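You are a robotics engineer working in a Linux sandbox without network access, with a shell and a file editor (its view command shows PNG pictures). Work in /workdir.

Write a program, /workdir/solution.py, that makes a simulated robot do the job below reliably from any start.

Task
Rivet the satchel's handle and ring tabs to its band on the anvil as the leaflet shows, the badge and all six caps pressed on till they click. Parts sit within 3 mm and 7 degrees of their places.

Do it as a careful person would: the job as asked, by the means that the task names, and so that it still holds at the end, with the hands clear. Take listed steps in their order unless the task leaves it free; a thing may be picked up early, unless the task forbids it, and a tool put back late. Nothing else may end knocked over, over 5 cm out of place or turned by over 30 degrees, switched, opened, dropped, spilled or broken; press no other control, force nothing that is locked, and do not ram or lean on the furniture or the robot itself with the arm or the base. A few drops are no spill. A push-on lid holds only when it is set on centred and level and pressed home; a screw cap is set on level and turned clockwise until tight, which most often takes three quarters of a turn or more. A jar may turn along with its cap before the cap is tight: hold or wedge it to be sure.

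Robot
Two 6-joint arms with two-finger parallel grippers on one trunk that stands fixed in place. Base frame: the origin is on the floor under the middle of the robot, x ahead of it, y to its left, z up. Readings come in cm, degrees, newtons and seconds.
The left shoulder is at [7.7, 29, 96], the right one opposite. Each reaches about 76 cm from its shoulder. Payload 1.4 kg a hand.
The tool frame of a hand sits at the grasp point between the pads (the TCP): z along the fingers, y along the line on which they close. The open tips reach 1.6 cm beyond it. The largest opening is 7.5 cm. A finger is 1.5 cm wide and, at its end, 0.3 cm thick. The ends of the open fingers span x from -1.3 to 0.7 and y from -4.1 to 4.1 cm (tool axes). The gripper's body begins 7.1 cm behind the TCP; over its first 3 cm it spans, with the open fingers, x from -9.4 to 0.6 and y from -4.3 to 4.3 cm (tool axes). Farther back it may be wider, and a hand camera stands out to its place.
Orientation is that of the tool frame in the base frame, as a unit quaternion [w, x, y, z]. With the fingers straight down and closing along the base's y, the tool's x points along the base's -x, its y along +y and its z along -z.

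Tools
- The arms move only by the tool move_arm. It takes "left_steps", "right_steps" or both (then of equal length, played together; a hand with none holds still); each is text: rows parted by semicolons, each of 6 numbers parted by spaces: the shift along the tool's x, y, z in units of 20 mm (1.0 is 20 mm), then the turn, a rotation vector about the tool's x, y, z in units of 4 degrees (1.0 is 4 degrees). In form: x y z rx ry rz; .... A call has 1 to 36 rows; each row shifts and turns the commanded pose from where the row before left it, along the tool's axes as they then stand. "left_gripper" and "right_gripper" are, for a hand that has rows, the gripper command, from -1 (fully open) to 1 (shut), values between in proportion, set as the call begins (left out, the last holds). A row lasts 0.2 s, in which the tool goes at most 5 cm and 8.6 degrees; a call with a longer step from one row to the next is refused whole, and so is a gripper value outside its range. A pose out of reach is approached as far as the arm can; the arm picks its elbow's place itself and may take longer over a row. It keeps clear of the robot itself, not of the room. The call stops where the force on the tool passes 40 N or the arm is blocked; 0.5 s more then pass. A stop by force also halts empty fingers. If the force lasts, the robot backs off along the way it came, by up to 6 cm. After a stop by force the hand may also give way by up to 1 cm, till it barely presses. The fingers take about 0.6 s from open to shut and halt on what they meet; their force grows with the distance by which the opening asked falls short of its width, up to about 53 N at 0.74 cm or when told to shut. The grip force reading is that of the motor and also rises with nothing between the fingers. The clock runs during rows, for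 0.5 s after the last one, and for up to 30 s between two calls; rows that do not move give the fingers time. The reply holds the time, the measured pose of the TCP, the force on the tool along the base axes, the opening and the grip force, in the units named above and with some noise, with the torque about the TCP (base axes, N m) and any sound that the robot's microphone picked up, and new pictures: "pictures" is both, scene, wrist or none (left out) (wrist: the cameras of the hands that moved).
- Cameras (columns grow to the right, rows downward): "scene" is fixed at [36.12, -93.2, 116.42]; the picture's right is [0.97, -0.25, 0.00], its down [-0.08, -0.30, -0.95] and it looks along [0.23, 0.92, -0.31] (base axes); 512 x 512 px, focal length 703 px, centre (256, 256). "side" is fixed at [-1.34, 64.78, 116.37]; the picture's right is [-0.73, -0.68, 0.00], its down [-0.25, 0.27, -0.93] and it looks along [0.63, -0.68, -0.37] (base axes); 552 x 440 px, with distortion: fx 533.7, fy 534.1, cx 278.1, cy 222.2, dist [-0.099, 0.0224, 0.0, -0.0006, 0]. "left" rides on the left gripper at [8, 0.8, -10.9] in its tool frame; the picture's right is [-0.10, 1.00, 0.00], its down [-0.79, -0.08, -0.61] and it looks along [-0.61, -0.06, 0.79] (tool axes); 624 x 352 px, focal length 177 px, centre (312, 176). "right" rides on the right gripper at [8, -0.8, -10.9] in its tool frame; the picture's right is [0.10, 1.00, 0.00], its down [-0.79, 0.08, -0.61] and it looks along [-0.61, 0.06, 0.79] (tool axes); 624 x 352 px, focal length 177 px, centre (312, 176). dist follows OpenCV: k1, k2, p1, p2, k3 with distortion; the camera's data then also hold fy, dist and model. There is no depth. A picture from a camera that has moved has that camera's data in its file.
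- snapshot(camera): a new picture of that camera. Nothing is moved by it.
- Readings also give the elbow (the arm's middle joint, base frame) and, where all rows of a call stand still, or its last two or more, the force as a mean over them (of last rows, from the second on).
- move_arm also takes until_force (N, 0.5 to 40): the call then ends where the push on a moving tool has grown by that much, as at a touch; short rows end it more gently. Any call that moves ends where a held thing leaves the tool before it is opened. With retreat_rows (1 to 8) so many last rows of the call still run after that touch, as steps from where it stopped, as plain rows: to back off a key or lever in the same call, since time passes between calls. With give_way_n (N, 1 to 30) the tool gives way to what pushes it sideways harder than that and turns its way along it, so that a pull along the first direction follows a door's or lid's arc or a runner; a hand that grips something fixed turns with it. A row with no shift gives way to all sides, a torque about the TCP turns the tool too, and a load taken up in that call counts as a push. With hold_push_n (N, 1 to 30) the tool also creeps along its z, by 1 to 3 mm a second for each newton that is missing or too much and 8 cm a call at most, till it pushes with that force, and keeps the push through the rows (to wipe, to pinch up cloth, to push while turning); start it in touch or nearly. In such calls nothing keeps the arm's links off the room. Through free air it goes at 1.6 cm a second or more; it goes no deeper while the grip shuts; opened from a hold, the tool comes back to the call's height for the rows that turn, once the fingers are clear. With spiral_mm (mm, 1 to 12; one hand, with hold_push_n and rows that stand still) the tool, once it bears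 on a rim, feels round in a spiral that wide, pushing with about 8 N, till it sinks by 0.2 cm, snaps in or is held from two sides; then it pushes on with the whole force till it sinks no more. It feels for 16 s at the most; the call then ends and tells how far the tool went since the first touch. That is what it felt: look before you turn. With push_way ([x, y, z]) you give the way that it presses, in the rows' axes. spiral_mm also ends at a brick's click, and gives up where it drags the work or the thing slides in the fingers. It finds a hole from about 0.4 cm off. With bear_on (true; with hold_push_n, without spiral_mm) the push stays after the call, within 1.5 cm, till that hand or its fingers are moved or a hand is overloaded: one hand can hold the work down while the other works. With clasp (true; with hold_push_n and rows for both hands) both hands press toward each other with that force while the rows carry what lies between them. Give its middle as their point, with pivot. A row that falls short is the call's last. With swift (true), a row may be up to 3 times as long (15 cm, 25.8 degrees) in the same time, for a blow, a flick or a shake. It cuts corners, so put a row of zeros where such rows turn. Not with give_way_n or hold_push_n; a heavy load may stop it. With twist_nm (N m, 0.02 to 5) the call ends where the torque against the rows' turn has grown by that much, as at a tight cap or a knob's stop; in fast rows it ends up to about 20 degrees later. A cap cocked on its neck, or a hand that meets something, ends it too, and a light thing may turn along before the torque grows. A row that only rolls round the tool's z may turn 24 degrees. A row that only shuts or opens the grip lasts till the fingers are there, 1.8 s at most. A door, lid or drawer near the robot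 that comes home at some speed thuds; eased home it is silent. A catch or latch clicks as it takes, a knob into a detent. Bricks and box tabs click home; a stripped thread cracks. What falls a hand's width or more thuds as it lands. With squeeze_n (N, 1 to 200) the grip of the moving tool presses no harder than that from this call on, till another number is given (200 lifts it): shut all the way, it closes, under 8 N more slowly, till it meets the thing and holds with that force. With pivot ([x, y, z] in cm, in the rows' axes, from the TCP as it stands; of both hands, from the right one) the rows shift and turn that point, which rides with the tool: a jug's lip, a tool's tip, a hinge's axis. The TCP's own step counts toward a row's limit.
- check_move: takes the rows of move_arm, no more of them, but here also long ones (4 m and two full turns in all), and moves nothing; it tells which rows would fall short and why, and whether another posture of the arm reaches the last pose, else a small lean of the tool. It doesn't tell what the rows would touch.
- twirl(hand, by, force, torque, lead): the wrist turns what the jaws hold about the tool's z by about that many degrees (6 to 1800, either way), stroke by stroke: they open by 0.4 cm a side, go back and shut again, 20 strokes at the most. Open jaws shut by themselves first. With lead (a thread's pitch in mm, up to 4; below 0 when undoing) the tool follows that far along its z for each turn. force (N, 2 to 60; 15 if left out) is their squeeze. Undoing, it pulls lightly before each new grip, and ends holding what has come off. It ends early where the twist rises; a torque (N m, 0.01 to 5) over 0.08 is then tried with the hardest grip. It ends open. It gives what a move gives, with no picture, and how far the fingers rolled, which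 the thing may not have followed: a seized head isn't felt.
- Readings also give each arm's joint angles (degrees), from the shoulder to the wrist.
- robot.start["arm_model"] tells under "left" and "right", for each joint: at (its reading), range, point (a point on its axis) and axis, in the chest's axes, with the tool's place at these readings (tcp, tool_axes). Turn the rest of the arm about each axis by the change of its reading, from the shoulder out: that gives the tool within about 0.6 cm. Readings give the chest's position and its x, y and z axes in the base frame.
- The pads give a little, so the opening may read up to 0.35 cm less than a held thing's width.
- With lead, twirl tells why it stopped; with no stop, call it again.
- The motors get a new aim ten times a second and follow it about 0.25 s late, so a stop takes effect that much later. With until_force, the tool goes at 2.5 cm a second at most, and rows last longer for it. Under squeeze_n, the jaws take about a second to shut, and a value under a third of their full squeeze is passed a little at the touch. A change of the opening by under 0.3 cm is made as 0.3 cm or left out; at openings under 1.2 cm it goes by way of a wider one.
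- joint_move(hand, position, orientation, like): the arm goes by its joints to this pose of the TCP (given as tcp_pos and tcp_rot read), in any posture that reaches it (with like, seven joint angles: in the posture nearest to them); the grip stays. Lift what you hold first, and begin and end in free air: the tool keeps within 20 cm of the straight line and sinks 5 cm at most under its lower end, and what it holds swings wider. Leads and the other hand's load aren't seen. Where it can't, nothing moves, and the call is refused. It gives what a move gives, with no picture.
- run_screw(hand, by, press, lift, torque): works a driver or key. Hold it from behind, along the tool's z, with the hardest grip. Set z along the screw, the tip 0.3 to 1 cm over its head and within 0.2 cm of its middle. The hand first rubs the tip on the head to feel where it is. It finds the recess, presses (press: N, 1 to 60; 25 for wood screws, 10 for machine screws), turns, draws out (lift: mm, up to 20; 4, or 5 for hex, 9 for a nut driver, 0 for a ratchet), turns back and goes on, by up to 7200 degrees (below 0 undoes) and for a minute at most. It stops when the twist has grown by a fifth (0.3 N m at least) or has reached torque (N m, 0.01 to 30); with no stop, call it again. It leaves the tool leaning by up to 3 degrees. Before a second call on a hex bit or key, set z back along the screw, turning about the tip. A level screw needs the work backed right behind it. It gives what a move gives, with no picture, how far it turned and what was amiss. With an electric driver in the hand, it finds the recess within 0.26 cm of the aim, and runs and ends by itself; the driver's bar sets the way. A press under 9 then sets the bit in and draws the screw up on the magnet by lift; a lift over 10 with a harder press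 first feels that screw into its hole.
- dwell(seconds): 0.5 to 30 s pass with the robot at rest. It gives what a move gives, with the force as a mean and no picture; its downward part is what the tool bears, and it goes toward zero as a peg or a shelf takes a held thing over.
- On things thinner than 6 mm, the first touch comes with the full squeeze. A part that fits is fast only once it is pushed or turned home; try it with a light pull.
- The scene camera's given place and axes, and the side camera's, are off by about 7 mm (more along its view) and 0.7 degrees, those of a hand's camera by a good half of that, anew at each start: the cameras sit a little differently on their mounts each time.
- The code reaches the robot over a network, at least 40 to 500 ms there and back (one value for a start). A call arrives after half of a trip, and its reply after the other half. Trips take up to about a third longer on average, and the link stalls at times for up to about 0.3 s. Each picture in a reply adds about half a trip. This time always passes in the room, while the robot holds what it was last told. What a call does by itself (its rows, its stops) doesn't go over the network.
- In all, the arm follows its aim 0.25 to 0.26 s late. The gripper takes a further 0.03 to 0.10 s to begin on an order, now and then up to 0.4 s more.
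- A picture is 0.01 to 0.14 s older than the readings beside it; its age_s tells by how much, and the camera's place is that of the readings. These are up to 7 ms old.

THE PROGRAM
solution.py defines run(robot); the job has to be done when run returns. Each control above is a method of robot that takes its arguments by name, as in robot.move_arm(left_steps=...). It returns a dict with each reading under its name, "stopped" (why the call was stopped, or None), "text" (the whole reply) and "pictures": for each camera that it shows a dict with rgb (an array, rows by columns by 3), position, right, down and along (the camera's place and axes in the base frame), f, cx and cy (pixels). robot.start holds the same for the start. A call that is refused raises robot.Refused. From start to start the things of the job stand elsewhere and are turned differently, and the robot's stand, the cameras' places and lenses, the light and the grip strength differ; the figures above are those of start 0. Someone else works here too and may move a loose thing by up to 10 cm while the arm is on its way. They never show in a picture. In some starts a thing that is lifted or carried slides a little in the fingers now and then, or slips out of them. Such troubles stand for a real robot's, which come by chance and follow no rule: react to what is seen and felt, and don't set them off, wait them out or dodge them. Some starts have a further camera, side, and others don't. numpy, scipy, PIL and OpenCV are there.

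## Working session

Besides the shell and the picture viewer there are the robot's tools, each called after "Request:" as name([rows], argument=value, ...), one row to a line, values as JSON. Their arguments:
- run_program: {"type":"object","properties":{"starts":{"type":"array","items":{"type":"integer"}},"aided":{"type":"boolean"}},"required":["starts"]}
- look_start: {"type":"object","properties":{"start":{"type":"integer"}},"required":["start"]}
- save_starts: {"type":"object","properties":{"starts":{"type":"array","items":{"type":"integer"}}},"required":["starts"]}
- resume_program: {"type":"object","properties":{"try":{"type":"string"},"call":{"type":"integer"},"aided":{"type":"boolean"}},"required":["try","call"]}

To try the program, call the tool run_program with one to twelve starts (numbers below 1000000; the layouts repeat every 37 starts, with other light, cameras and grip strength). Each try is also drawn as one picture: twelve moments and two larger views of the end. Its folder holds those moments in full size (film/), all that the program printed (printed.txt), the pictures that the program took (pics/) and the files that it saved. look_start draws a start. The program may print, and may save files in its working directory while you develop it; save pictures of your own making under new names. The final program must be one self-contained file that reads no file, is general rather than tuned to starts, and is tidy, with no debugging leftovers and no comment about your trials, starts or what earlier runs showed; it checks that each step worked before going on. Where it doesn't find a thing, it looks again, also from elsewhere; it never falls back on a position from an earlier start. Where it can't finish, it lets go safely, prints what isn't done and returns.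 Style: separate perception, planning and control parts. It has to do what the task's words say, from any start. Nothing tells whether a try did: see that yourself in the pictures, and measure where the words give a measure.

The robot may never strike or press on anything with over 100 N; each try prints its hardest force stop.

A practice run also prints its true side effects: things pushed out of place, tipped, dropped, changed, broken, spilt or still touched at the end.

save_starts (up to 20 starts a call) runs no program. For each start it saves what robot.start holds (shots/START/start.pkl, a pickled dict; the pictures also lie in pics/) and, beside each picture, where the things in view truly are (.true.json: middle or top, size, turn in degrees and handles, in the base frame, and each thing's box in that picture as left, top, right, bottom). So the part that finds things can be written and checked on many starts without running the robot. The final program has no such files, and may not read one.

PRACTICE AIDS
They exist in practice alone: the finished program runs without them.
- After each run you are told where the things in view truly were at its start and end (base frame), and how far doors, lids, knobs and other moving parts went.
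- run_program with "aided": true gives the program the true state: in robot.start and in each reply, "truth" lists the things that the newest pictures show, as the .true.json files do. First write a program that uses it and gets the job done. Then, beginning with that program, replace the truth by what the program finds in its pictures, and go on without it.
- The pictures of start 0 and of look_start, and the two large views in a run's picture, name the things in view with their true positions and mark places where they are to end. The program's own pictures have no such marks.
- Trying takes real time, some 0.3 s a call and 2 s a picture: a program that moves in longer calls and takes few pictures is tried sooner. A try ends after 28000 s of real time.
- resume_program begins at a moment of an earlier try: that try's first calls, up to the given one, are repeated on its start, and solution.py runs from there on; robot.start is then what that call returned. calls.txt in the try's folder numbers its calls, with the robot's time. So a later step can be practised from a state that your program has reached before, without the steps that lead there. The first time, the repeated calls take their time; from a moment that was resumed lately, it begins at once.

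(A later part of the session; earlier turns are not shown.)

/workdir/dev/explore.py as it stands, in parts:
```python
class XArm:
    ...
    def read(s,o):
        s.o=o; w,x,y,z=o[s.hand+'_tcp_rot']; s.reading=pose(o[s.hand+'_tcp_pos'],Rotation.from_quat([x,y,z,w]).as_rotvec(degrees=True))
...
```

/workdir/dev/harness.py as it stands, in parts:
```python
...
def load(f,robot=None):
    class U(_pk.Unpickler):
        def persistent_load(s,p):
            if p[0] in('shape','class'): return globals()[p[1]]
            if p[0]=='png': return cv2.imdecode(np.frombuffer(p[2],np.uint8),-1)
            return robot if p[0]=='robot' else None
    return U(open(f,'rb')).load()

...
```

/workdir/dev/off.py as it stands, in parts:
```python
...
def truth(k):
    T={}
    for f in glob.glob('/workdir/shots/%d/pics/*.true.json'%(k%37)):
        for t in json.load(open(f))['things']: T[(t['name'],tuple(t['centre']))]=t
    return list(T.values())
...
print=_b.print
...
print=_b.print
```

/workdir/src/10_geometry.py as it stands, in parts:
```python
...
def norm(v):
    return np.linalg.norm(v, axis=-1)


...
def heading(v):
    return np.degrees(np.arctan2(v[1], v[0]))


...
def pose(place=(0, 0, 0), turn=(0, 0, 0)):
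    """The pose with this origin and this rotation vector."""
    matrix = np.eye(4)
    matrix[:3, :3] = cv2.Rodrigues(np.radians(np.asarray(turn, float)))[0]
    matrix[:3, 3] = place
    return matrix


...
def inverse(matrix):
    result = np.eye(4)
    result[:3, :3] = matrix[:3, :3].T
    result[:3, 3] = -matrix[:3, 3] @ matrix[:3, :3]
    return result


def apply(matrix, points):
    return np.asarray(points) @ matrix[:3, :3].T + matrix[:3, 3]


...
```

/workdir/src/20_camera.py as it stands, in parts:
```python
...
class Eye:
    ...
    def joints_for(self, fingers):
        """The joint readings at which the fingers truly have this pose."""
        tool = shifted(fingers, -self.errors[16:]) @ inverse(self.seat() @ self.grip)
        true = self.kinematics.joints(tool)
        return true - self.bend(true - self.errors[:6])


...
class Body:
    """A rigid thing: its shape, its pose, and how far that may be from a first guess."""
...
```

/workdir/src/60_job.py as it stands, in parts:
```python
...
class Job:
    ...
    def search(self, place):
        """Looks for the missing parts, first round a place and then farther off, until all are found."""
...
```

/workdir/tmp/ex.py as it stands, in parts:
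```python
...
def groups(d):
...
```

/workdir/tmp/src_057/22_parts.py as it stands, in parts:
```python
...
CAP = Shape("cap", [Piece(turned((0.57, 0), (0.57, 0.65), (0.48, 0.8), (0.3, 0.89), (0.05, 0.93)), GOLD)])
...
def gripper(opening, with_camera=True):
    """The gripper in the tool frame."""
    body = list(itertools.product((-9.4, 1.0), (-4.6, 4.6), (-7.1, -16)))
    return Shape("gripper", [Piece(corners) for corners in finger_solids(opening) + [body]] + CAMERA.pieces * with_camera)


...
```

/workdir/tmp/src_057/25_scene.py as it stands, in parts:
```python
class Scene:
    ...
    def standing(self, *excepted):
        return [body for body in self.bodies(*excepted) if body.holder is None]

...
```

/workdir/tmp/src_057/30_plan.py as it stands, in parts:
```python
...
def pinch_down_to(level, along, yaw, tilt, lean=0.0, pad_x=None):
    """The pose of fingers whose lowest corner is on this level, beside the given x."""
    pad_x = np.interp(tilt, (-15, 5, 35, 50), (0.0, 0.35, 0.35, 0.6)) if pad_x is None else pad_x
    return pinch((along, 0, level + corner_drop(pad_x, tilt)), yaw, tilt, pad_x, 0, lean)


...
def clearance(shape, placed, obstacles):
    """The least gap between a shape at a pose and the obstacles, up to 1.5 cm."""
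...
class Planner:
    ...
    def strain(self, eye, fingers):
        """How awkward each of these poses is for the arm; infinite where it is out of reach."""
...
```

```bash
cd /workdir; sed -n '1,200p' src/23_find.py
```

```text
def ramp(values, low, high):
    return np.clip((values - low) / (high - low), 0, 1)


# How much colours, given by their channels, look like a material, from 0 to 1.
MATERIALS = {
    "light": lambda c: ramp(c("grey"), 0, 1.1),
    "gold": lambda c: ramp(c("gold"), 0.08, 0.3),
    "brown": lambda c: ramp(c("gold"), -0.04, -0.15) * ramp(c("grey"), 0.75, 0.55) * ramp(c("red"), 0.03, 0.1),
    "orange": lambda c: ramp(c("red"), 0.16, 0.22) * ramp(c("grey"), 0.45, 0.65),
    "wood": lambda c: ramp(abs(c("red") - 0.13), 0.1, 0.04) * ramp(c("gold"), -0.15, -0.05),
    "green": lambda c: ramp(c("red"), 0.0, -0.12) * ramp(c("gold"), 0.05, 0.2),
    "grey": lambda c: ramp(abs(c("red")), 0.07, 0.03) * ramp(c("grey"), 0.5, 0.75),
}


class Plan:
    """Looks down on the table: the views are laid out on a level of the bench, in cells of a fixed size."""

    def __init__(self, views, bench, screens=(), cell=0.2, low=(-27, -38), high=(30, 54)):
        self.views, self.bench, self.screens, self.cell, self.mosaics = views, bench, screens, cell, {}
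        self.grid = np.stack(np.meshgrid(*(np.arange(a, b, cell) for a, b in zip(low, high))), -1)

    def mosaic(self, material, height):
        """How much each cell looks like the material. Near views count most, and those hardly in
        which a screen may hide the cell."""
        if (material, height) not in self.mosaics:
            points = apply(self.bench, np.dstack([self.grid, np.full(self.grid.shape[:2], height)]))
            total = weights = 0
            for view in self.views:
                pixels, trust = view.project(points), np.full_like(view.clear, 30)
                for body in self.screens:
                    for piece in body.shape.solids:
                        fill(trust, view.project(apply(body.pose, piece.corners)))
                weight = sample(view.clear * trust, pixels, cv2.INTER_NEAREST) * norm(points - view.camera[:3, 3]) ** -3.0
                total = total + weight * MATERIALS[material](functools.partial(channel, view.values("rgb", pixels)))
                weights = weights + weight
            self.mosaics[material, height] = (total / np.maximum(weights, 1e-9)).astype(np.float32)
        return self.mosaics[material, height]

    def is_ours(self, place):
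        """Whether a small part at this place belongs to the job, and not to the one beside it."""
        x, y, _ = apply(inverse(self.bench), place)
        return x > -23 and y < 33

    def peaks(self, material, height, least):
        """The places at this height that look more like the material than those round them, the best first."""
        likeness = cv2.GaussianBlur(self.mosaic(material, height), (0, 0), 0.8)
        tops = (likeness == cv2.dilate(likeness, np.ones((7, 7)))) & (likeness > least)
        cells = self.grid[tops][np.argsort(-likeness[tops])]
        return apply(self.bench, prism(cells, height))

    def kernel(self, yaw, inside, reach):
        """A patch turned by yaw that averages over the cells where inside(along, across) holds."""
        ticks = np.arange(-int(reach / self.cell), int(reach / self.cell) + 1) * self.cell
        turned = (ticks + 1j * ticks[:, None]) * np.exp(-1j * np.radians(yaw))
        patch = inside(turned.real, turned.imag).astype(np.float32)
        return patch / patch.sum()

    def search(self, shape, level, count, known, stands=()):
        """The best (score, pose) pairs for a shape on this level, beside the known bodies and over the stands."""
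        terms, yaws, reach = PATTERNS[shape]
        best, best_yaws = -np.inf, 0
        for yaw in yaws:
            scores = sum(weight * cv2.filter2D(self.mosaic(material, level + height), -1, self.kernel(yaw, inside, reach),
                                               borderType=cv2.BORDER_REPLICATE) for weight, material, height, inside in terms)
            best, best_yaws = np.maximum(best, scores), np.where(scores > best, yaw, best_yaws)
        taken = np.zeros(self.grid.shape[:2], np.uint8)
        for body in known:
            for piece in body.shape.solids:
                corners = apply(inverse(self.bench) @ body.pose, piece.corners)
                fill(taken, (corners[:, :2] - self.grid[0, 0]) / self.cell)
        best, found = best - cv2.dilate(taken, np.ones((9, 9))), []
        for stand in stands:
            best -= norm(self.grid - apply(inverse(self.bench), stand.place)[:2]) > stand.shape.radius
        for _ in range(count):
            cell = np.unravel_index(best.argmax(), best.shape)
            found.append((best[cell], self.bench @ pose((*self.grid[cell], level), best_yaws[cell] * Z)))
            best[norm(self.grid - self.grid[cell]) < 2.5] = -np.inf
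        return found


def box(half_length, half_width, x=0.0, y=0.0):
    return lambda along, across: (abs(along - x) < half_length) & (abs(across - y) < half_width)


def rim(inner, outer):
    return lambda along, across: box(*outer)(along, across) & ~box(*inner)(along, across)


def mirrored(inside):
    return lambda along, across: inside(abs(along), abs(across))


def round_posts(inner, outer):
    def inside(along, across):
        distance = np.hypot(abs(along[..., None] - POST_PLACES).min(-1), across)
        return (inner <= distance) & (distance < outer)
    return inside


# What each kind of thing looks like from above: its terms, each a weight, a material, a height
# and a region; the yaws at which it may stand; and how far the terms reach.
PATTERNS = {
    ANVIL: ([(1, "light", 2.6, box(13.5, 0.9)), (-2, "light", 0.8, rim((14.2, 1.3), (15, 2.9))),
             (1, "light", 0.8, rim((15.3, 3.3), (16.3, 4.3)))], np.arange(20, 161, 2), 17),
    BLOCK: ([(1, "wood", 1.2, box(5.8, 7.8)), (-1, "wood", 1.2, rim((6.3, 8.3), (8, 10)))], np.arange(0, 180, 3), 13),
    BAND: ([(1, "orange", 0.3, box(14, 1.8)), (-1, "orange", 0.3, rim((14.4, 2.2), (15.6, 3.2)))],
           np.arange(-90, 90, 2), 16),
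    STRIP: ([(-1, "light", 0.15, round_posts(0, 0.25)), (1, "light", 0.15, round_posts(0.45, 1.0)),
             (0.4, "grey", 0.15, box(13, 1.2)), (-0.3, "grey", 0.15, mirrored(box(8, 0.3, 0, 1.9)))],
            np.arange(-90, 90, 1.5), 14),
    HANDLE: ([(0.7, "brown", 0.3, mirrored(box(2.2, 1.0, 8.2))), (0.3, "brown", 4.6, box(2, 0.6)),
              (-0.7, "brown", 0.3, mirrored(lambda a, b: (a > 7) & rim((10.9, 1.5), (11.8, 2.4))(a, b)))],
             np.arange(0, 180, 3), 12.5),
    TAB: ([(0.6, "brown", 0.3, box(0.9, 0.9, 0.1)), (0.3, "gold", 2.7, box(0.2, 0.7, 1.6)),
           (0.3, "gold", 1.4, lambda a, b: box(0.2, 0.2, 1.6, 1.35)(a, abs(b))),
           (-0.6, "brown", 0.3, lambda a, b: (a < 0.8) & rim((1.2, 1.3), (1.8, 1.9))(a, b))], np.arange(0, 360, 10), 2.7),
    BADGE: ([(0.5, "green", 0.75, box(0.55, 0.25)), (0.5, "gold", 0.6, mirrored(box(0.3, 0.35, 1.4))),
             (-0.5, "gold", 0.6, rim((2.1, 1.1), (2.5, 1.7)))], np.arange(0, 180, 7.5), 3.1),
}


def refine(body, views, blockers=(), reaches=(3, 2, 1.5), fewest=8):
    """Fits the body's pose to its outlines; returns the share of them that was found in place."""
    for reach in reaches:
        sightings = [trace(view, body, reach, blockers) for view in views]
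        adjust(sightings, [body], tolerance=reach / 2.5)
    return match_of(sightings, fewest)


def refine_from(starts, body, views, blockers, spread, enough=0.75):
    """Fits the body's pose from each of the starts until one matches well; keeps the best."""
    best = (-1, None)
    for start in starts:
        body.pose = start
        body.expect(spread)
        best = max(best, (refine(body, views, blockers, (4, 3, 2, 1.5, 1.5)), body.pose), key=lambda pair: pair[0])
        if best[0] > enough:
            break
    body.pose = best[1]
    return best[0]


def likely_poses(body, views, blockers, poses, axes, count=3):
    """Yields those of the poses, each shifted by up to 1.2 cm along two axes, that suit the views best."""
    shifts = np.array(list(itertools.product(np.arange(-12, 13) / 10, repeat=2))) @ axes
    scores, shown = np.zeros((2, len(poses), len(shifts)))
    for view in views:
        placed = outer_frame(view, body)
        inward = inverse(view.camera) @ placed @ inverse(body.pose)
        offsets = shifts @ inward[:3, :3].T
        for look, points, _, normals in outline_samples(view, body, blockers, spacing=2 + body.shape.radius / 4):
            steps = normals * np.maximum(0.06 * view.scale(apply(placed, points)), 1)[:, None]
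            for k, each in enumerate(poses):
                pixels = view.pixels(apply(inward @ each, points) + offsets[:, None])
                inside, outside = (view.values(look.channel, pixels + k * steps, look.stitched) for k in (-1, 1))
                clear = sample(view.clear, pixels, cv2.INTER_NEAREST)
                scores[k] += np.sum(np.sqrt(ramp(contrast(look, inside, outside), 0.02, 0.3)) * clear, 1)
                shown[k] += clear.sum(1)
    scores = scores / np.maximum(shown, 0.7 * shown.max() + 1) - 0.03 * norm(shifts)
    for _ in range(count):
        k, j = np.unravel_index(scores.argmax(), scores.shape)
        scores[max(k - 2, 0):k + 3, norm(shifts - shifts[j]) < 0.35] = -np.inf
        yield shifted(poses[k], shifts[j])


def refit(body, match_at, poses, axes, views, blockers, doubt):
    """Fits the body's pose from where it was, or from a likely pose if that matches better by
    more than the doubt; returns the match."""
    start = body.pose
    fits = [(match_at(start), body.pose)]
    if fits[0][0] < 1 - doubt:
        body.pose = start
        fits += [(match_at(each), body.pose) for each in list(likely_poses(body, views[:2], blockers, poses, axes))]
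    match, body.pose = max(fits, key=lambda fit: fit[0] + doubt * (fit is fits[0]))
    body.fits = [round(float(f[0]), 2) for f in fits]  #D
    return match


def doubles(body, others):
    """Whether a post or cap has been fitted onto another brass part."""
    def overlaps(other):
        if other.shape in ROUND:
            return norm(other.middle - body.middle) < 0.6
        return other.shape in (TAB, BADGE) and other.shape.distance(apply(inverse(other.pose), [body.middle])) < 0.3

    return body.shape in ROUND and any(overlaps(other) for other in others if other is not body and other.holder is None)


def refind(body, views, blockers):
    """Fits the pose of a standing part anew, also if it has been nudged; returns how well that matches."""
    spins = body.shape in ROUND and tilt_of(body.pose) % 140 < 40
    sweep = 0 if spins else min(50 / body.shape.radius, 20)

    def match_at(start):
        body.pose = start
        body.expect((0.15, 0.15, 0.1 if body.shape in ROUND else 0.02, 0, 0, sweep / 6))
```

```bash
cd /workdir; python3 -c "
import json
print(json.dumps(json.load(open('shots/21/pics/000_right.true.json')))[:1500])"; cat dev/off.py
```

```text
{"time_s": 0.0, "things": [{"name": "stiffening strip", "centre": [39.5, 25.7, 76.1], "size": [26.8, 2.8, 0.2], "yaw": 15.0, "tilt": 0, "foot_top_z": [76.0, 76.1], "box": [504, 80, 611, 208]}, {"name": "leather band", "centre": [41.3, 19.3, 76.2], "size": [28.4, 4.0, 0.3], "yaw": 15.0, "tilt": 0, "foot_top_z": [76.0, 76.3], "box": [469, 81, 567, 213]}, {"name": "rivet post", "centre": [39.0, -36.6, 76.0], "size": [1.1, 1.1, 1.6], "yaw": 22.0, "tilt": 0, "foot_top_z": [75.2, 76.8], "box": [212, 110, 220, 117]}, {"name": "rivet post", "centre": [30.6, -8.3, 74.8], "size": [1.1, 1.1, 1.6], "yaw": -7.0, "tilt":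 0, "foot_top_z": [74.0, 75.6], "box": [381, 77, 389, 85]}, {"name": "rivet post", "centre": [36.3, -20.5, 74.8], "size": [1.1, 1.1, 1.6], "yaw": -128.0, "tilt": 0, "foot_top_z": [74.0, 75.6], "box": [304, 104, 310, 110]}, {"name": "rivet post", "centre": [28.2, -11.9, 74.8], "size": [1.1, 1.1, 1.6], "yaw": 142.0, "tilt": 0, "foot_top_z": [74.0, 75.6], "box": [364, 56, 372, 65]}, {"name": "rivet post", "centre": [42.3, -15.4, 74.8], "size": [1.1, 1.1, 1.6], "yaw": 117.0, "tilt": 0, "foot_top_z": [74.0, 75.6]}, {"name": "rivet post", "centre": [30.0, -27.3, 74.8], "size": [1.1, 1.1, 1.6], "yaw": 111.0, "tilt": 0, "foot_top_z": [74.0, 75.6], "box": [265, 56, 272, 64]}, {"name": "leather handle", "centre": [48.0, -4.5, 76.7], "size": [21.2, 2.4, 5.6], "yaw": -27.0, "tilt": 0, "foot_top_z": [73.9, 79.5], "box": [341, 131, 417, 201]}, {"name": "ring tab", "centre": [30.6, -16.7,
import sys; sys.path.insert(0,'/workdir/dev')
from util import *
for f in sorted(glob.glob('/workdir/src/*.py')): exec(compile(open(f).read(),f,'exec'))
def getviews(run):
    L=loadlog(run); st=L[0][2]; eyes={h:Eye(h,st) for h in('left','right')}
    V=[View(eyes[h],o) for n,k,o in L[1:] for h in o.get('pictures',{}) if h in eyes]
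    return L,eyes,V
def truth(k):
    T={}
    for f in glob.glob('/workdir/shots/%d/pics/*.true.json'%(k%37)):
        for t in json.load(open(f))['things']: T[(t['name'],tuple(t['centre']))]=t
    return list(T.values())
def rect(v,T,ea,eb,res,ch=None):
    A,B=np.meshgrid(np.arange(ea[0],ea[1],res)+res/2,np.arange(eb[1],eb[0],-res)-res/2)
    uv=v.project(apply(T,np.dstack([A,B,0*A])))
    return sample(v.raw if ch is None else channel(v.raw/v.white,ch),uv,cv2.INTER_CUBIC),sample(v.clear,uv,cv2.INTER_NEAREST)
S9=[0,1,2,3,4,5,8,14,17,22,28,35]
def draw(v,bodies,s=3,box=None,blockers=(),found=True,reach=2):
    im=zoom(v.raw,s).copy(); U=[]
    for b in bodies:
        for look,P,uv,n in outline_samples(v,b,blockers):
            U.append(uv)
            for p in uv: cv2.circle(im,tuple(((p+.5)*s-.5).round().astype(int)),0 if s<6 else 1,(255,0,0),-1)
    if box is not None:
        if np.isscalar(box):
            c=np.vstack(U).mean(0) if U else v.project(outer_frame(v,bodies[0])[:3,3]); c=np.clip(c,box,[624-box,352-box]); box=(c[0]-box,c[1]-box,c[0]+box,c[1]+box)
        x0,y0,x1,y1=[int(a)*s for a in box]; im=im[y0:y1,x0:x1]
    return im
def calib(V):
    eyes=list({v.eye:0 for v in V})
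    marks,S=calibrate_on_spots(V); A=Body(ANVIL,Plan(V,.25,(22,-36),(72,42)).search(*PATTERNS[ANVIL])[0][1],(1,1,.0,0,0,2))
    for r in (4,3): adjust([trace(v,A,r) for v in V],[A],tolerance=r/2)
    for r in (3,2,1.5,1.5):
        T=[trace(v,A,r,noise=1) for v in V]; adjust(S+T,[A]+marks,V,eyes,tolerance=r/3)
    return A,marks,S,T
def facing(v,o,ext,res,ch=None):
    d=unit(o-v.camera[:3,3]); a=unit(np.cross(d,Z)); b=np.cross(a,d)
    return rect(v,frame(o,a,b,-d),(-ext,ext),(-ext,ext),res,ch)[0]
def nearest(V,p,k):
    return sorted([v for v in V if v.shows(p+np.array([[1,1,0],[-1,-1,0],[1,-1,1],[-1,1,1]])*.7).all()],key=lambda v:-v.scale(p))[:k]
def loadC(k):
    C=pickle.load(open('/workdir/tmp/C.pkl','rb'))[k]; L,eyes,V=getviews('/workdir/runs/010_start%d'%k)
    for h in eyes: eyes[h].errors=C['errors'][h]; eyes[h].grip=C['grip'][h]
    for v,s in zip(V,C['slack']): v.slack=s; v.update()
    return eyes,V,Body(ANVIL,C['anvil'],(1,1,0,0,0,2))
def tr(k,name): return [t for t in truth(k) if name in t['name']]
def blend(V,F,ea,eb,res,power=6,top=None):
    A,B=np.meshgrid(np.arange(ea[0],ea[1],res)+res/2,np.arange(eb[1],eb[0],-res)-res/2); P=apply(F,np.dstack([A,B,0*A])); tot=wt=0
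    for v in V:
        uv=v.project(P); d=v.camera[:3,3]-P; w=sample(cv2.erode(v.clear,np.ones((5,5))),uv,cv2.INTER_NEAREST)*(v.scale(P)/10*np.clip(unit(d)@F[:3,2],0,1))**power*(((P-v.camera[:3,3])@v.camera[:3,2])>2)
        tot=tot+w[...,None]*sample(v.raw,uv,cv2.INTER_CUBIC)/v.white; wt=wt+w
    return tot/np.maximum(wt,1e-12)[...,None]
def ticks(im,ea,eb,res):
    im=np.ascontiguousarray(im)
    for a in range(int(np.ceil(ea[0])),int(ea[1])+1):
        x=int((a-ea[0])/res); cv2.line(im,(x,0),(x,6 if a%5 else 14),(255,255,0))
    for b in range(int(np.ceil(eb[0])),int(eb[1])+1):
        y=int((eb[1]-b)/res); cv2.line(im,(0,y),(6 if b else 14,y),(255,255,0))
    return im
SHAPES={s.name:s for s in (ANVIL,STRIP,BAND,RACK,HANDLE,TAB,BADGE,STAND,POST,CAP,BLOCK)}
def loadB(k):
    eyes,V,A=loadC(k); C=pickle.load(open('/workdir/tmp/C.pkl','rb'))[k]
    return eyes,V,[Body(SHAPES[n],p,s) for n,p,s in C['bodies']]
def infront(v,b,sc=5): return b.shape.radius>5 or (v.shows(b.place) and v.scale(b.place)>sc and (b.place-v.camera[:3,3])@v.camera[:3,2]>3)
exec(open('/workdir/dev/harness.py').read())
print=_b.print
exec(open('/workdir/dev/dbg.py').read())
print=_b.print
```

```bash
cd /workdir; cat > tmp/audit.py <<'E'
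exec(open('/workdir/dev/off.py').read())
import re,os
res=collections.defaultdict(list)
for d in sorted(glob.glob('/workdir/runs/0[3-9]*_start*')):
    k=int(d.split('start')[1]); f=d+'/dev.txt'
    if os.path.exists(f):
        t=open(f).read(); n=len(re.findall('STEP DONE',t)); res[k%37].append('%s:%s'%(d[-12:].split('_')[0][-3:] if 0 else d.split('/')[-1][:3], 'ok' if n>=14 and 'Not done' not in t else 'x%d'%n))
anv={}
for d in sorted(glob.glob('/workdir/runs/*_start*/dev.txt')):
    m=re.search(r'ANVIL \[\s*([-\d.]+)\s+([-\d.]+).*?\] ([-\d.]+)',open(d).read())
    if m: anv[int(d.split('start')[1].split('/')[0])%37]=[float(x) for x in m.groups()]
for k in range(37):
    T=truth(k); names=collections.Counter(t['name'] for t in T)
    a=[t for t in T if 'anvil' in t['name']]
    A=anv.get(k)
    if a: A=[*a[0]['centre'][:2],a[0]['yaw']]
    s='%2d '%k
    far=sorted(((min(np.hypot(t['centre'][0]-6,t['centre'][1]-y) for y in(-30,30)),t['name'].split()[-1],t['centre'][:2]) for t in T if any(n in t['name'] for n in('rivet','tab','handle'))),reverse=True)[:2]
    s+=' '.join('%s %.0f %s'%(n,r,c) for r,n,c in far)
    if A:
        F=inverse(pose((A[0]+0.4,A[1],74),A[2]*Z))
        h=[t for t in T if 'handle' in t['name']]
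        if h:
            h=h[0]; P=apply(F@pose(h['centre'],h['yaw']*Z),np.outer(np.linspace(-10.6,10.6,43),X))
            s+=' | handle gap %.1f'%norm(np.maximum(abs(P[:,:2])-[14,0],0)).min()
        s+=' anvil %s'%np.round(A)
    print(s,'|',' '.join(res[k]))
E
python3 tmp/audit.py
```

```text
 0 handle 69 [69.7, 3.1] cap 63 [69.0, -24.1] | handle gap 14.4 anvil [52. -2. 90.] | 037:x1 040:x4 042:x8 043:x0 046:ok 052:ok
 1 post 56 [57.0, -7.9] handle 53 [53.7, 6.5] | handle gap 9.5 anvil [42.  9. 90.] | 040:x4 042:x0
 2 cap 59 [63.5, -15.2] handle 58 [59.9, 9.1] | handle gap 11.3 anvil [46.  9. 90.] | 040:x9 042:x7 046:x5 049:ok
 3 handle 63 [64.1, -4.8] cap 56 [58.9, 10.4] | handle gap 17.1 anvil [46.  9. 90.] | 036:x0 037:x4 038:x0 039:x0 040:x7 042:x7 045:x6
 4 handle 57 [60.0, -12.8] post 52 [58.3, -28.6] | handle gap 12.3 anvil [47. -6. 90.] | 030:x0 032:x0 035:x1 036:x2 037:ok 040:x4 042:x5
 5 handle 70 [71.3, 4.9] tab 64 [63.1, 0.4] | handle gap 11.8 anvil [57.  4. 90.] | 036:x6 037:x6 040:x4 042:x6 046:x2 049:x4 057:ok
 6 cap 56 [57.6, -9.3] handle 54 [57.2, 12.6] | handle gap 8.9 anvil [42. 14. 90.] | 037:x1 045:x14
 7 handle 65 [63.5, 0.3] cap 63 [68.0, -18.3] | handle gap 10.4 anvil [52.  9. 90.] | 047:ok
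 8 handle 55 [53.3, -1.9] cap 51 [54.4, 13.3] | handle gap 8.4 anvil [42. 15. 90.] | 037:x0 040:x7 042:x5 043:x0 046:x14 047:x5 049:ok
 9 cap 61 [60.9, 2.4] tab 60 [58.9, -2.1] | handle gap 8.8 anvil [47.  9. 90.] | 037:x3 038:x0 039:x0 040:x7 042:ok 045:ok
10 handle 58 [57.0, -2.0] post 53 [57.0, -15.0] | handle gap 10.4 anvil [43. -6. 90.] | 045:x4
11 tab 67 [69.3, 8.3] tab 63 [64.6, -5.6] | handle gap 10.7 anvil [47.  5. 90.] | 046:x4 049:ok 060:x6
12 post 64 [63.8, 1.9] cap 54 [55.6, -9.7] | handle gap 5.5 anvil [47.  9. 90.] | 047:x0 049:ok
13 tab 62 [62.1, 4.8] cap 59 [58.2, -3.5] | handle gap 7.3 anvil [42.  4. 90.] | 040:ok 045:ok
14 cap 63 [65.8, 9.5] cap 62 [67.0, -16.8] | handle gap 5.7 anvil [52.  9. 90.] | 048:x14 060:x13
15 cap 56 [59.4, -14.0] cap 55 [52.5, 0.7] | handle gap 8.1 anvil [47.  9. 90.] | 045:x8
16 cap 54 [55.6, 9.9] handle 50 [49.4, 5.5] | handle gap 10.1 anvil [37.  4. 90.] | 040:x17 042:x11
17 handle 62 [62.9, 4.9] post 56 [59.8, -12.8] | handle gap 14.5 anvil [47.  9. 90.] | 048:ok
18 cap 51 [52.7, 10.6] handle 50 [48.7, -4.6] | handle gap 5.5 anvil [42.  3. 89.] | 048:ok
19 tab 58 [60.3, -10.9] cap 56 [56.9, 5.6] | handle gap 9.5 anvil [42. -1. 90.] | 048:ok
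20 handle 60 [58.3, 0.6] cap 59 [64.2, 21.6] | handle gap 8.9 anvil [47. 14. 90.] | 048:ok
21 tab 66 [65.6, -2.1] cap 65 [67.8, -10.9] | handle gap 0.1 anvil [47. -6. 90.] | 042:x2 043:x0 060:x16
22 tab 59 [57.8, 2.2] tab 56 [57.8, 9.6] | handle gap 7.4 anvil [47. -1. 90.] | 048:x15
23 post 61 [61.2, -3.5] tab 55 [57.1, -8.5] | handle gap 4.1 anvil [42.  3. 90.] | 050:x4
24 cap 58 [56.1, 1.1] post 53 [54.1, 7.4] | handle gap 7.0 anvil [38.  9. 90.] | 050:ok
25 post 69 [71.3, -9.2] post 65 [64.8, -1.8] | handle gap 16.6 anvil [58. -3. 45.] | 037:x0 040:x0 042:x7 046:x4 047:x3 049:x11
26 handle 57 [59.3, 9.5] cap 56 [56.3, -6.4] | handle gap 11.6 anvil [47.  9. 90.] | 050:ok
27 handle 71 [72.9, -7.4] cap 61 [67.1, -33.2] | handle gap 12.5 anvil [57. -6. 90.] | 050:ok
28 handle 67 [66.8, -1.8] post 60 [64.1, -16.1] | handle gap 13.1 anvil [52. -1. 90.] | 046:x7
29 handle 60 [59.3, -3.4] post 54 [53.9, 4.4] | handle gap 10.5 anvil [48.  9. 90.] | 051:x4
30 post 58 [59.1, 6.9] cap 55 [58.6, -12.4] | handle gap 6.4 anvil [42.  9. 90.] | 051:x8
31 post 68 [69.1, -3.8] handle 68 [71.3, 10.0] | handle gap 13.7 anvil [57.  9. 90.] | 040:x8 042:x10 046:x2
32 post 70 [69.6, -1.2] tab 65 [67.7, 8.6] | handle gap 7.1 anvil [52.  9. 90.] | 052:x5 053:x13 054:x0 055:x0 056:x0 057:ok
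33 handle 62 [62.7, 4.4] cap 53 [54.3, -8.8] | handle gap 20.1 anvil [42. -1. 90.] | 052:x8 053:x8 057:ok
34 tab 52 [50.2, -2.7] handle 48 [52.1, -17.6] | handle gap 14.0 anvil [37. -6. 90.] | 052:x8 053:x8 057:x0 059:x0 060:ok
35 cap 63 [61.0, -0.3] tab 59 [64.4, -21.0] | handle gap 7.7 anvil [47. -6. 90.] | 052:ok
36 cap 58 [61.4, -12.7] handle 58 [57.4, 4.0] | handle gap 14.4 anvil [42.  9. 90.] | 052:x13 053:ok
```

```bash
cd /workdir; for d in runs/060_* runs/057_* runs/053_*; do echo $d $(ls -l --time-style=full-iso $d/v | awk 'NR>1{print $7}' | sort | sed -n '1p;$p' | cut -c1-8) pics $(ls $d/v | wc -l) $(grep -o "real [0-9]*" $d/dev.txt | tail -1) $(grep -o "cpu [0-9]*" $d/dev.txt | tail -1); done; cat dev/harness.py | head -70; nproc; uptime
```

```text
runs/060_start159 04:28:50 05:31:08 pics 393 real 1516 cpu 841
runs/060_start162 04:28:43 05:08:52 pics 232 real 2102 cpu 268
runs/060_start169 04:28:54 05:19:28 pics 291 real 3043 cpu 689
runs/060_start182 04:28:53 05:16:54 pics 284 real 2974 cpu 175
runs/057_start116 03:11:33 03:52:13 pics 207 real 2533 cpu 76
runs/057_start143 03:11:33 04:15:06 pics 349 real 3919 cpu 248
runs/057_start144 03:11:29 03:59:51 pics 251 real 2998 cpu 158
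runs/057_start145 03:11:34 03:13:53 pics 23
runs/053_start106 01:33:13 02:48:05 pics 329 real 2648 cpu 185
runs/053_start107 01:33:14 02:25:22 pics 358 real 2984 cpu 523
runs/053_start108 01:33:15 01:54:22 pics 171 real 1405 cpu 211
runs/053_start110 01:33:12 02:11:30 pics 201 real 2382 cpu 193

# ---- dev harness ----
import pickle as _pk, os as _os, time as _time, traceback as _tb, glob as _glob
np.set_printoptions(precision=2,suppress=True,linewidth=200)
LIMIT=1400
class Recorder:
    def __init__(s, robot, n0=0):
        s.r = robot; s.start = robot.start; s.Refused = robot.Refused; s.n=n0
    def __getattr__(s, name):
        if name.startswith('__'): raise AttributeError(name)
        f = getattr(s.r, name)
        def call(**k):
            s.n+=1
            if s.n==LIMIT: raise RuntimeError('call limit')
            o = f(**k)
            with open('log.txt','a') as g: _b.print('##',s.n,name,{a:b for a,b in k.items() if 'steps' not in a},'\n'+o['text'],file=g)
            for l in o['text'].split('\n'):
                if l.startswith('heard'): print('    HEARD',l,'call',s.n)
            return o
        return call
def _shapes(): return {k:v for k,v in globals().items() if isinstance(v,Shape) and k.isupper()}
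class _P(_pk.Pickler):
    def persistent_id(s,o):
        if isinstance(o,Shape):
            for k,v in _shapes().items():
                if v is o: return ('shape',k)
        if isinstance(o,type) and globals().get(o.__name__) is o and o.__module__==Eye.__module__: return ('class',o.__name__)
        if isinstance(o,Recorder): return ('robot',)
        if isinstance(o,np.ndarray) and o.shape[:2]==(352,624):
            if o.dtype!=np.uint8: return ('none',)
            return ('png',id(o),cv2.imencode('.png',o)[1].tobytes())
        if isinstance(o,np.ndarray) and o.size>300000: return ('none',)
def dump(obj,f): _P(open(f,'wb')).dump(obj)
def load(f,robot=None):
    class U(_pk.Unpickler):
        def persistent_load(s,p):
            if p[0] in('shape','class'): return globals()[p[1]]
            if p[0]=='png': return cv2.imdecode(np.frombuffer(p[2],np.uint8),-1)
            return robot if p[0]=='robot' else None
    return U(open(f,'rb')).load()

def resume(robot,f):
    robot=Recorder(robot); S=load('/workdir/runs/'+f,robot); robot.n=S['n']; return robot,S
def reaching(arm,place,tilt,roll=0): return pointing(place,heading(np.asarray(place)-arm.kinematics.base),tilt)@pose(turn=roll*Z)
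def tips(F,x=0.0,h=0.0): return F@pose((-x,0,-(FINGER_END-h)))
def said(a): return [l for l in a.reply['text'].split('\n') if not l.startswith(('left','right','chest','time','stops so')) or 'reach' in l]
import builtins as _b
def dprint(*a,**k):
    with open('dev.txt','a') as f: _b.print(*a,file=f,**k)

def keep(view,hands):
    VV[:]=[view]; _os.makedirs('v',exist_ok=True)
    dump(dict(v=view,sc=hands.scene,held=hands.held,truth=hands.arm.reply.get('truth')),'v/%04d.pkl'%hands.arm.robot.n)
cv2.setNumThreads(1)
2
 05:36:23 up 1 day,  3:46,  0 users,  load average: 0.32, 0.35, 0.44
```

```bash
cd /workdir; python3 - <<'E'
import re
t=open('runs/060_start162/log.txt').read()
i=t.find('stopped in row 3 (right hand)')
print(len(t)); 
blocks=re.split(r'\n(?=#+ ?\d+|\[\d+\]|== ?\d+|--- ?\d+)',t)
print(len(blocks)); print(t[i-1800:i+900])
E
```

```text
575731
794
 in reach
## 695 check_move {} 
every row is in reach
## 696 move_arm {'right_gripper': 0.3866666666666667, 'pictures': 'wrist'} 
time_s: 1924.1
left_tcp_pos: [24.52, 41.78, 97.57]
left_tcp_rot: [-0.004, -0.171, 0.985, 0.003]
left_ft_force: [-0.2, 0.6, 0.0]
left_mean force: [0.59, -0.05, 0.24]
left_ft_torque: [0.0, -0.03, 0.0]
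left_grip_width: 4.98
left_grasp_force: 0.1
left_joint angles: [-30.1, -1.7, 0.0, 107.3, 74.7, 90.4, -10.3]
left_elbow: [7.01, 30.6, 122.38]
right_tcp_pos: [68.9, 0.61, 79.8]
right_tcp_rot: [0.434, -0.243, 0.861, 0.109]
right_ft_force: [-3.6, -0.8, 0.1]
right_mean force: [-2.37, -1.08, 0.15]
right_ft_torque: [0.0, 0.0, 0.02]
right_grip_width: 2.31
right_grasp_force: 0.1
right_joint angles: [25.4, 83.2, 0.0, 23.8, 20.1, 86.4, -4.4]
right_elbow: [31.51, -17.88, 99.12]
right joints allow a turn about the tool's z of: [120.0, -110.0]
chest position: [-0.0, -0.0, 96.0]
chest axes: [[1.0, 0.0, 0.0], [0.0, 1.0, 0.0], [0.0, 0.0, 1.0]]
## 697 move_arm {} 
time_s: 1925.6
left_tcp_pos: [24.56, 41.76, 97.56]
left_tcp_rot: [-0.004, -0.171, 0.985, 0.003]
left_ft_force: [-0.3, -0.1, -0.1]
left_ft_torque: [0.0, -0.01, 0.01]
left_grip_width: 4.98
left_grasp_force: 0.1
left_joint angles: [-30.0, -1.7, 0.0, 107.3, 74.7, 90.4, -10.3]
left_elbow: [7.01, 30.6, 122.38]
right_tcp_pos: [68.09, 0.22, 76.69]
right_tcp_rot: [0.409, -0.245, 0.872, 0.105]
right_ft_force: [-9.5, -4.6, 7.4]
right_ft_torque: [0.04, 0.03, 0.0]
right_grip_width: 2.31
right_grasp_force: 0.1
right_joint angles: [25.4, 86.9, 0.0, 21.3, 21.9, 86.3, -4.4]
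right_elbow: [31.59, -17.91, 97.4]
right joints allow a turn about the tool's z of: [120.0, -110.0]
chest position: [-0.03, -0.01, 96.0]
chest axes: [[1.0, 0.0, 0.0003], [0.0, 1.0, 0.0001], [-0.0003, -0.0001, 1.0]]
stops so far: 1, the hardest at 40 N
stopped in row 3 (right hand): the force on the tool passed its limit at 40 N (the readings are from after the stop); the commanded pose is now the measured one
## 698 move_arm {'pictures': 'wrist'} 
time_s: 1927.0
left_tcp_pos: [24.55, 41.76, 97.57]
left_tcp_rot: [-0.004, -0.171, 0.985, 0.003]
left_ft_force: [-0.2, -0.2, -0.1]
left_ft_torque: [-0.02, -0.03, 0.03]
left_grip_width: 4.98
left_grasp_force: 0.1
left_joint angles: [-30.0, -1.7, 0.0, 107.3, 74.7, 90.4, -10.3]
left_elbow: [7.01, 30.6, 122.38]
right_tcp_pos: [68.99, 0.7, 78.04]
right_tcp_rot: [0.433, -0.243, 0.861, 0.111]
right_ft_force: [0.3, 0.5, -1.2]
right_ft_torque: [-0.05, 0.01, -0.02]
right_grip_width: 2.31
right_grasp_force: 0.0
right_joint angles: [25.4, 86.6, 0.0, 20.6, 19.7, 86.3, -4.3]
right_elbow: [31.59, -17.9, 97.49]
right hand out of reach, approached as far as the arm can: row 4 (row 4: the arm is stretched; sho
```

```bash
cd /workdir; for d in runs/042_* runs/048_* runs/049_* runs/046_*; do echo $d $(ls -l --time-style=full-iso $d/v 2>/dev/null| awk 'NR>1{print $7}' | sort | sed -n '1p;$p' | cut -c1-8) pics $(ls $d/v 2>/dev/null| wc -l) $(grep -o "real [0-9]*" $d/dev.txt | tail -1) $(grep -o "cpu [0-9]*" $d/dev.txt | tail -1) $(stat -c %y $d/calls.txt | cut -c12-19); done; free -m
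```

```text
runs/042_start0 09:26:09 10:46:57 pics 362 real 4997 cpu 855 00:00:00
runs/042_start1 09:26:46 11:03:54 pics 413 cpu 972 00:00:00
runs/042_start16 09:28:09 10:58:38 pics 407 real 4644 cpu 322 00:00:00
runs/042_start2 09:28:37 10:35:45 pics 398 real 2507 cpu 531 00:00:00
runs/042_start21 09:28:40 10:49:07 pics 413 real 4475 cpu 729 00:00:00
runs/042_start25 09:28:04 11:00:10 pics 323 real 5747 cpu 1084 00:00:00
runs/042_start3 09:28:35 10:39:46 pics 357 real 2027 cpu 514 00:00:00
runs/042_start31 09:27:47 11:11:56 pics 341 real 6489 cpu 1608 00:00:00
runs/042_start4 09:25:53 11:14:19 pics 502 real 3132 cpu 503 00:00:00
runs/042_start5 09:27:32 10:59:35 pics 371 real 1422 cpu 1038 00:00:00
runs/042_start8 09:28:41 11:22:17 pics 315 real 6845 cpu 1857 00:00:00
runs/042_start9 09:26:14 10:58:53 pics 369 real 5776 cpu 551 00:00:00
runs/048_start51 17:04:47 17:39:47 pics 211 real 2207 cpu 257 00:00:00
runs/048_start54 17:04:50 17:44:44 pics 234 real 2670 cpu 124 00:00:00
runs/048_start55 17:04:44 17:51:26 pics 214 real 3021 cpu 77 00:00:00
runs/048_start56 17:04:41 17:46:06 pics 195 real 2797 cpu 90 00:00:00
runs/048_start57 17:04:37 17:38:35 pics 187 real 2343 cpu 75 00:00:00
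runs/048_start59 17:04:37 18:24:09 pics 308 real 3655 cpu 279 00:00:00
runs/049_start119 19:10:09 19:59:39 pics 248 real 3223 cpu 342 00:00:00
runs/049_start123 19:10:23 20:00:35 pics 286 real 3248 cpu 303 00:00:00
runs/049_start136 19:10:11 20:16:20 pics 374 real 4085 cpu 256 00:00:00
runs/049_start76 19:10:21 19:46:22 pics 177 real 2406 cpu 70 00:00:00
runs/049_start79 19:10:07 20:09:15 pics 336 real 1520 cpu 568 00:00:00
runs/049_start85 19:10:08 20:11:46 pics 338 real 4021 cpu 347 00:00:00
runs/046_start37 13:48:55 14:33:03 pics 220 real 2892 cpu 48 00:00:00
runs/046_start39 13:48:57 14:50:15 pics 406 real 1555 cpu 310 00:00:00
runs/046_start42 13:48:26 14:15:23 pics 178 real 939 cpu 54 00:00:00
runs/046_start45 13:48:29 14:24:09 pics 199 real 2359 cpu 48 00:00:00
runs/046_start48 13:48:59 14:58:57 pics 439 real 1233 cpu 325 00:00:00
runs/046_start62 13:48:53 14:39:05 pics 323 real 1512 cpu 339 00:00:00
runs/046_start65 13:48:37 15:14:00 pics 388 real 1987 cpu 500 00:00:00
runs/046_start68 13:48:25 14:41:27 pics 343 real 3240 cpu 402 00:00:00
               total        used        free      shared  buff/cache   available
Mem:            3984         425        2886          13         968        3559
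Swap:              0           0           0
```

```bash
cd /workdir; python3 - <<'E'
import re
t=open('runs/060_start162/log.txt').read()
for b in re.split(r'\n(?=## )',t):
    n=int(b.split()[1])
    if 598<=n<=611 or 628<=n<=643:
        L=b.split('\n'); g=lambda k:next((l.split(': ')[1] for l in L if l.startswith(k)),'')
        print(L[0][:60],g('right_tcp_pos'),g('right_ft_force'),g('right_joint'),[l[:200] for l in L if 'reach' in l and 'every' not in l or 'stopped' in l])
E
```

```text
## 598 check_move {}     []
## 599 check_move {}     []
## 600 move_arm {'right_gripper': 0.3866666666666667, 'pictu [68.99, 0.52, 79.8] [-2.6, -0.8, 0.2] [25.1, 81.9, 0.0, 26.6, 17.9, 86.0, -4.0] []
## 601 move_arm {}  [68.4, 0.37, 77.6] [-7.1, -3.0, 0.6] [25.3, 85.6, 0.0, 22.6, 20.8, 86.1, -4.0] []
## 602 move_arm {'pictures': 'wrist'}  [68.42, 0.39, 76.86] [-5.4, -3.6, 3.8] [25.4, 87.9, 0.0, 19.5, 21.8, 86.4, -4.1] []
## 603 move_arm {}  [68.62, 0.61, 75.74] [1.1, -0.5, -1.3] [25.4, 91.8, 0.0, 14.4, 22.1, 86.3, -4.3] []
## 604 move_arm {}  [70.18, 1.35, 79.77] [1.1, -1.1, -0.9] [25.5, 88.8, 0.0, 15.1, 18.9, 86.4, -4.3] []
## 605 move_arm {}  [69.59, 1.15, 78.44] [-4.0, -1.3, 1.9] [25.5, 86.6, 0.0, 21.4, 16.6, 86.4, -4.2] []
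## 606 move_arm {}  [68.92, 0.72, 76.79] [-2.5, -0.9, -0.4] [25.4, 87.3, 0.0, 22.2, 17.4, 86.3, -4.2] []
## 607 move_arm {}  [69.02, 0.54, 76.75] [-2.4, -1.3, 0.8] [25.2, 87.6, 0.0, 21.7, 17.7, 86.3, -4.2] []
## 608 move_arm {}  [68.97, 0.73, 76.79] [-0.3, 0.0, -0.6] [25.4, 87.5, 0.0, 21.7, 17.7, 86.3, -4.2] ['right hand out of reach, approached as far as the arm can: row 1 (row 1: the arm is stretched; short by 0.3 cm and 0.0 degrees)']
## 609 move_arm {}  [68.71, 0.8, 76.38] [-13.6, -7.5, 5.3] [25.5, 87.9, 0.0, 21.6, 18.1, 86.1, -4.2] []
## 610 move_arm {}  [68.36, 0.41, 77.93] [-0.5, -0.4, 0.4] [25.3, 87.3, 0.0, 18.1, 24.0, 86.0, -4.3] []
## 611 check_move {}     []
## 628 check_move {}     []
## 629 check_move {}     []
## 630 move_arm {'right_gripper': 0.3866666666666667, 'pictu [69.05, 0.64, 80.53] [-2.0, -1.3, 0.0] [25.3, 82.3, 0.0, 24.4, 19.6, 86.0, -4.3] []
## 631 move_arm {}  [68.41, 0.44, 77.6] [-6.8, -2.7, 0.8] [25.3, 85.5, 0.0, 22.8, 20.5, 86.0, -4.2] []
## 632 move_arm {'pictures': 'wrist'}  [68.55, 0.48, 77.1] [-2.9, -1.9, 0.3] [25.3, 87.8, 0.0, 19.3, 21.5, 86.0, -4.2] []
## 633 move_arm {}  [68.83, 0.44, 76.93] [-1.1, -0.5, -0.6] [25.2, 88.9, 0.0, 17.9, 21.2, 85.9, -4.3] []
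## 634 move_arm {}  [69.08, 0.59, 77.57] [0.5, -0.1, -0.6] [25.2, 88.9, 0.0, 17.1, 21.2, 85.9, -4.3] ['right hand out of reach, approached as far as the arm can: row 1 (row 1: the arm is stretched; short by 0.4 cm and 0.0 degrees)']
## 635 move_arm {}  [69.5, 0.58, 77.51] [0.3, 0.6, -0.8] [25.0, 91.1, 0.0, 13.4, 21.5, 85.9, -4.5] []
## 636 move_arm {}  [70.18, 0.77, 80.21] [-1.8, -0.5, 1.4] [25.0, 87.3, 0.0, 16.6, 19.7, 86.2, -4.4] []
## 637 move_arm {}  [69.03, 0.07, 75.89] [-0.3, -0.6, -0.3] [24.8, 91.9, 0.0, 14.2, 21.9, 85.8, -4.4] []
## 638 move_arm {}  [69.05, 0.11, 76.4] [0.1, 0.1, -0.8] [24.8, 92.1, 0.0, 12.6, 23.1, 86.0, -4.3] []
## 639 move_arm {}  [69.88, 0.49, 78.67] [-0.8, 0.3, -1.3] [24.8, 90.5, 0.0, 12.7, 21.7, 86.0, -4.3] []
## 640 move_arm {}  [69.58, 0.34, 78.51] [-0.2, 0.1, 0.2] [24.9, 89.1, 0.0, 15.1, 21.8, 86.0, -4.3] []
## 641 move_arm {}  [69.76, 0.47, 78.6] [-1.1, -0.7, 1.1] [24.9, 88.5, 0.0, 16.7, 20.1, 86.0, -4.3] []
## 642 move_arm {}  [70.46, 0.81, 80.63] [-2.7, -2.0, 4.3] [24.9, 86.2, 0.0, 18.6, 17.7, 86.0, -4.3] []
## 643 move_arm {}  [68.23, -0.19, 76.91] [-4.6, -3.4, -0.3] [24.9, 86.5, 0.0, 21.5, 22.3, 86.0, -4.4] []
```

```bash
cd /workdir; grep -n "CAMERA\|def gripper" -A6 src/22_parts.py | head -50; grep -n "STOCK" runs/048_start51/dev.txt | head -1; cat > tmp/f1.py <<'E'
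exec(open('/workdir/dev/off.py').read())
job=load('/workdir/runs/060_start162/end.pkl')['job']; sc=job.scene; P=job.planner
b=[b for b in sc.loose if b.shape is CAP]; b=b[0] if b else Body(CAP,pose((69.3,0.3,74)))
for eye in P.eyes:
    print(eye.hand,eye.errors.round(2))
    for level in (0.14,0.3,0.45):
        for tilt in (50,51,52,53,54,55,56):
            yaw=heading(b.place-eye.kinematics.base)
            F=pose(b.place)@pinch_down_to(level,0,yaw,tilt)
            c=gripper(2.0).outermost; h=apply(F,c)[:,2]-74
            print(level,tilt,'cam h %.2f'%h[c[:,2]<-5].min(),'q',eye.joints_for(F)[1:4],'strain',P.strain(eye,F[None]),'gap %.2f'%clearance(gripper(2.3),F,sc.standing(b)))
E
python3 tmp/f1.py
```

```text
60:CAMERA = Shape("camera", [Piece(list(itertools.product((1.0, 10.0), (-2.0, 2.0), (-10.4, -13.6))))])  # with its bracket
61-
62-
63-@functools.cache
64:def gripper(opening, with_camera=True):
65-    """The gripper in the tool frame."""
66-    body = list(itertools.product((-9.4, 1.0), (-4.6, 4.6), (-7.1, -16)))
67:    return Shape("gripper", [Piece(corners) for corners in finger_solids(opening) + [body]] + CAMERA.pieces * with_camera)
68-
69-
70-def filled(hand):
71-    """A gripper with the room between its fingers counted as part of it."""
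72-    *fingers, body, camera = hand.pieces
73-    return Shape(hand.name, [Piece(np.vstack([a.corners, b.corners])) for a, b in zip(fingers[::2], fingers[1::2])]
18:STOCK band(48.2,32.0,76.0) strip(49.8,38.6,76.0) handle(58.8,8.9,74.0) badge(44.9,14.3,75.4) ring tab(37.9,-2.4,74.0) ring tab(42.3,6.3,74.0) post(35.9,15.0,74.0) post(47.9,4.5,73.9) post(35.4,-13.8,74.1) post(34.0,-6.6,74.0) post(46.9,-2.7,74.0) cap(58.7,-12.5,74.0) cap(41.8,-13.4,75.2) cap(49.6,11.7,74.7) cap(65.2,9.5,73.9) cap(69.3,0.4,73.9) post(37.0,-8.8,74.0)
right [-0.19 -0.54  0.41  2.38  0.13  1.05 -0.01 -0.06 -0.25 -0.01 -0.01  0.04 -0.06  0.07  0.04  0.07  0.54 -0.17  0.14]
0.14 50 cam h 0.71 q [87.48 21.75 17.48] strain [6.98] gap 0.01
0.14 51 cam h 0.45 q [84.33 28.91 12.48] strain [inf] gap -0.15
0.14 52 cam h 0.18 q [82.37 33.63  8.72] strain [inf] gap -0.27
0.14 53 cam h -0.08 q [80.91 37.37  5.45] strain [inf] gap -0.48
0.14 54 cam h -0.35 q [79.73 40.55  2.46] strain [inf] gap -0.64
0.14 55 cam h -0.61 q [78.76 43.33 -0.35] strain [inf] gap -0.85
0.14 56 cam h -0.87 q [77.94 45.81 -3.01] strain [inf] gap -1.05
0.3 50 cam h 0.87 q [87.23 21.89 17.59] strain [6.97] gap 0.01
0.3 51 cam h 0.61 q [84.1  29.   12.61] strain [5.1] gap 0.01
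0.3 52 cam h 0.34 q [82.15 33.71  8.86] strain [inf] gap -0.26
0.3 53 cam h 0.08 q [80.68 37.46  5.59] strain [inf] gap -0.35
0.3 54 cam h -0.19 q [79.51 40.63  2.59] strain [inf] gap -0.55
0.3 55 cam h -0.45 q [78.53 43.41 -0.21] strain [inf] gap -0.72
0.3 56 cam h -0.71 q [77.71 45.9  -2.87] strain [inf] gap -0.94
0.45 50 cam h 1.02 q [87.01 22.02 17.69] strain [6.97] gap 0.01
0.45 51 cam h 0.76 q [83.89 29.09 12.74] strain [5.09] gap 0.01
0.45 52 cam h 0.49 q [81.94 33.79  8.99] strain [3.98] gap -0.11
0.45 53 cam h 0.23 q [80.48 37.53  5.72] strain [inf] gap -0.23
0.45 54 cam h -0.04 q [79.3  40.7   2.73] strain [inf] gap -0.45
0.45 55 cam h -0.30 q [78.32 43.49 -0.08] strain [inf] gap -0.62
0.45 56 cam h -0.56 q [77.5  45.98 -2.74] strain [inf] gap -0.82
left [-0.12 -0.82  0.61 -0.49 -0.44  0.   -0.01 -0.11  0.06  0.1   0.03  0.09 -0.1  -0.06 -0.05 -0.09 -0.54  0.18  0.07]
0.14 50 cam h 0.71 q [91.86 13.32 24.62] strain [inf] gap -0.76
0.14 51 cam h 0.45 q [92.19 13.32 23.28] strain [inf] gap -0.79
0.14 52 cam h 0.18 q [91.83 14.75 21.21] strain [inf] gap -0.65
0.14 53 cam h -0.08 q [86.55 26.28 13.95] strain [inf] gap -0.65
0.14 54 cam h -0.35 q [84.36 31.5   9.92] strain [inf] gap -0.69
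0.14 55 cam h -0.61 q [82.81 35.44  6.53] strain [inf] gap -0.84
0.14 56 cam h -0.87 q [81.61 38.7   3.47] strain [inf] gap -1.06
0.3 50 cam h 0.87 q [91.69 13.32 24.79] strain [inf] gap -0.85
0.3 51 cam h 0.61 q [92.01 13.32 23.46] strain [inf] gap -0.88
0.3 52 cam h 0.34 q [91.21 15.66 20.92] strain [inf] gap -0.74
0.3 53 cam h 0.08 q [86.3  26.43 14.06] strain [inf] gap -0.62
0.3 54 cam h -0.19 q [84.12 31.62 10.04] strain [inf] gap -0.69
0.3 55 cam h -0.45 q [82.58 35.55  6.65] strain [inf] gap -0.72
0.3 56 cam h -0.71 q [81.37 38.81  3.6 ] strain [inf] gap -0.93
0.45 50 cam h 1.02 q [91.52 13.32 24.96] strain [inf] gap -0.75
0.45 51 cam h 0.76 q [91.85 13.32 23.63] strain [inf] gap -0.79
0.45 52 cam h 0.49 q [90.77 16.22 20.8 ] strain [7.36] gap -0.84
0.45 53 cam h 0.23 q [86.06 26.56 14.16] strain [inf] gap -0.69
0.45 54 cam h -0.04 q [83.9  31.73 10.15] strain [inf] gap -0.65
0.45 55 cam h -0.30 q [82.36 35.65  6.77] strain [inf] gap -0.71
0.45 56 cam h -0.56 q [81.15 38.91  3.72] strain [inf] gap -0.81
```

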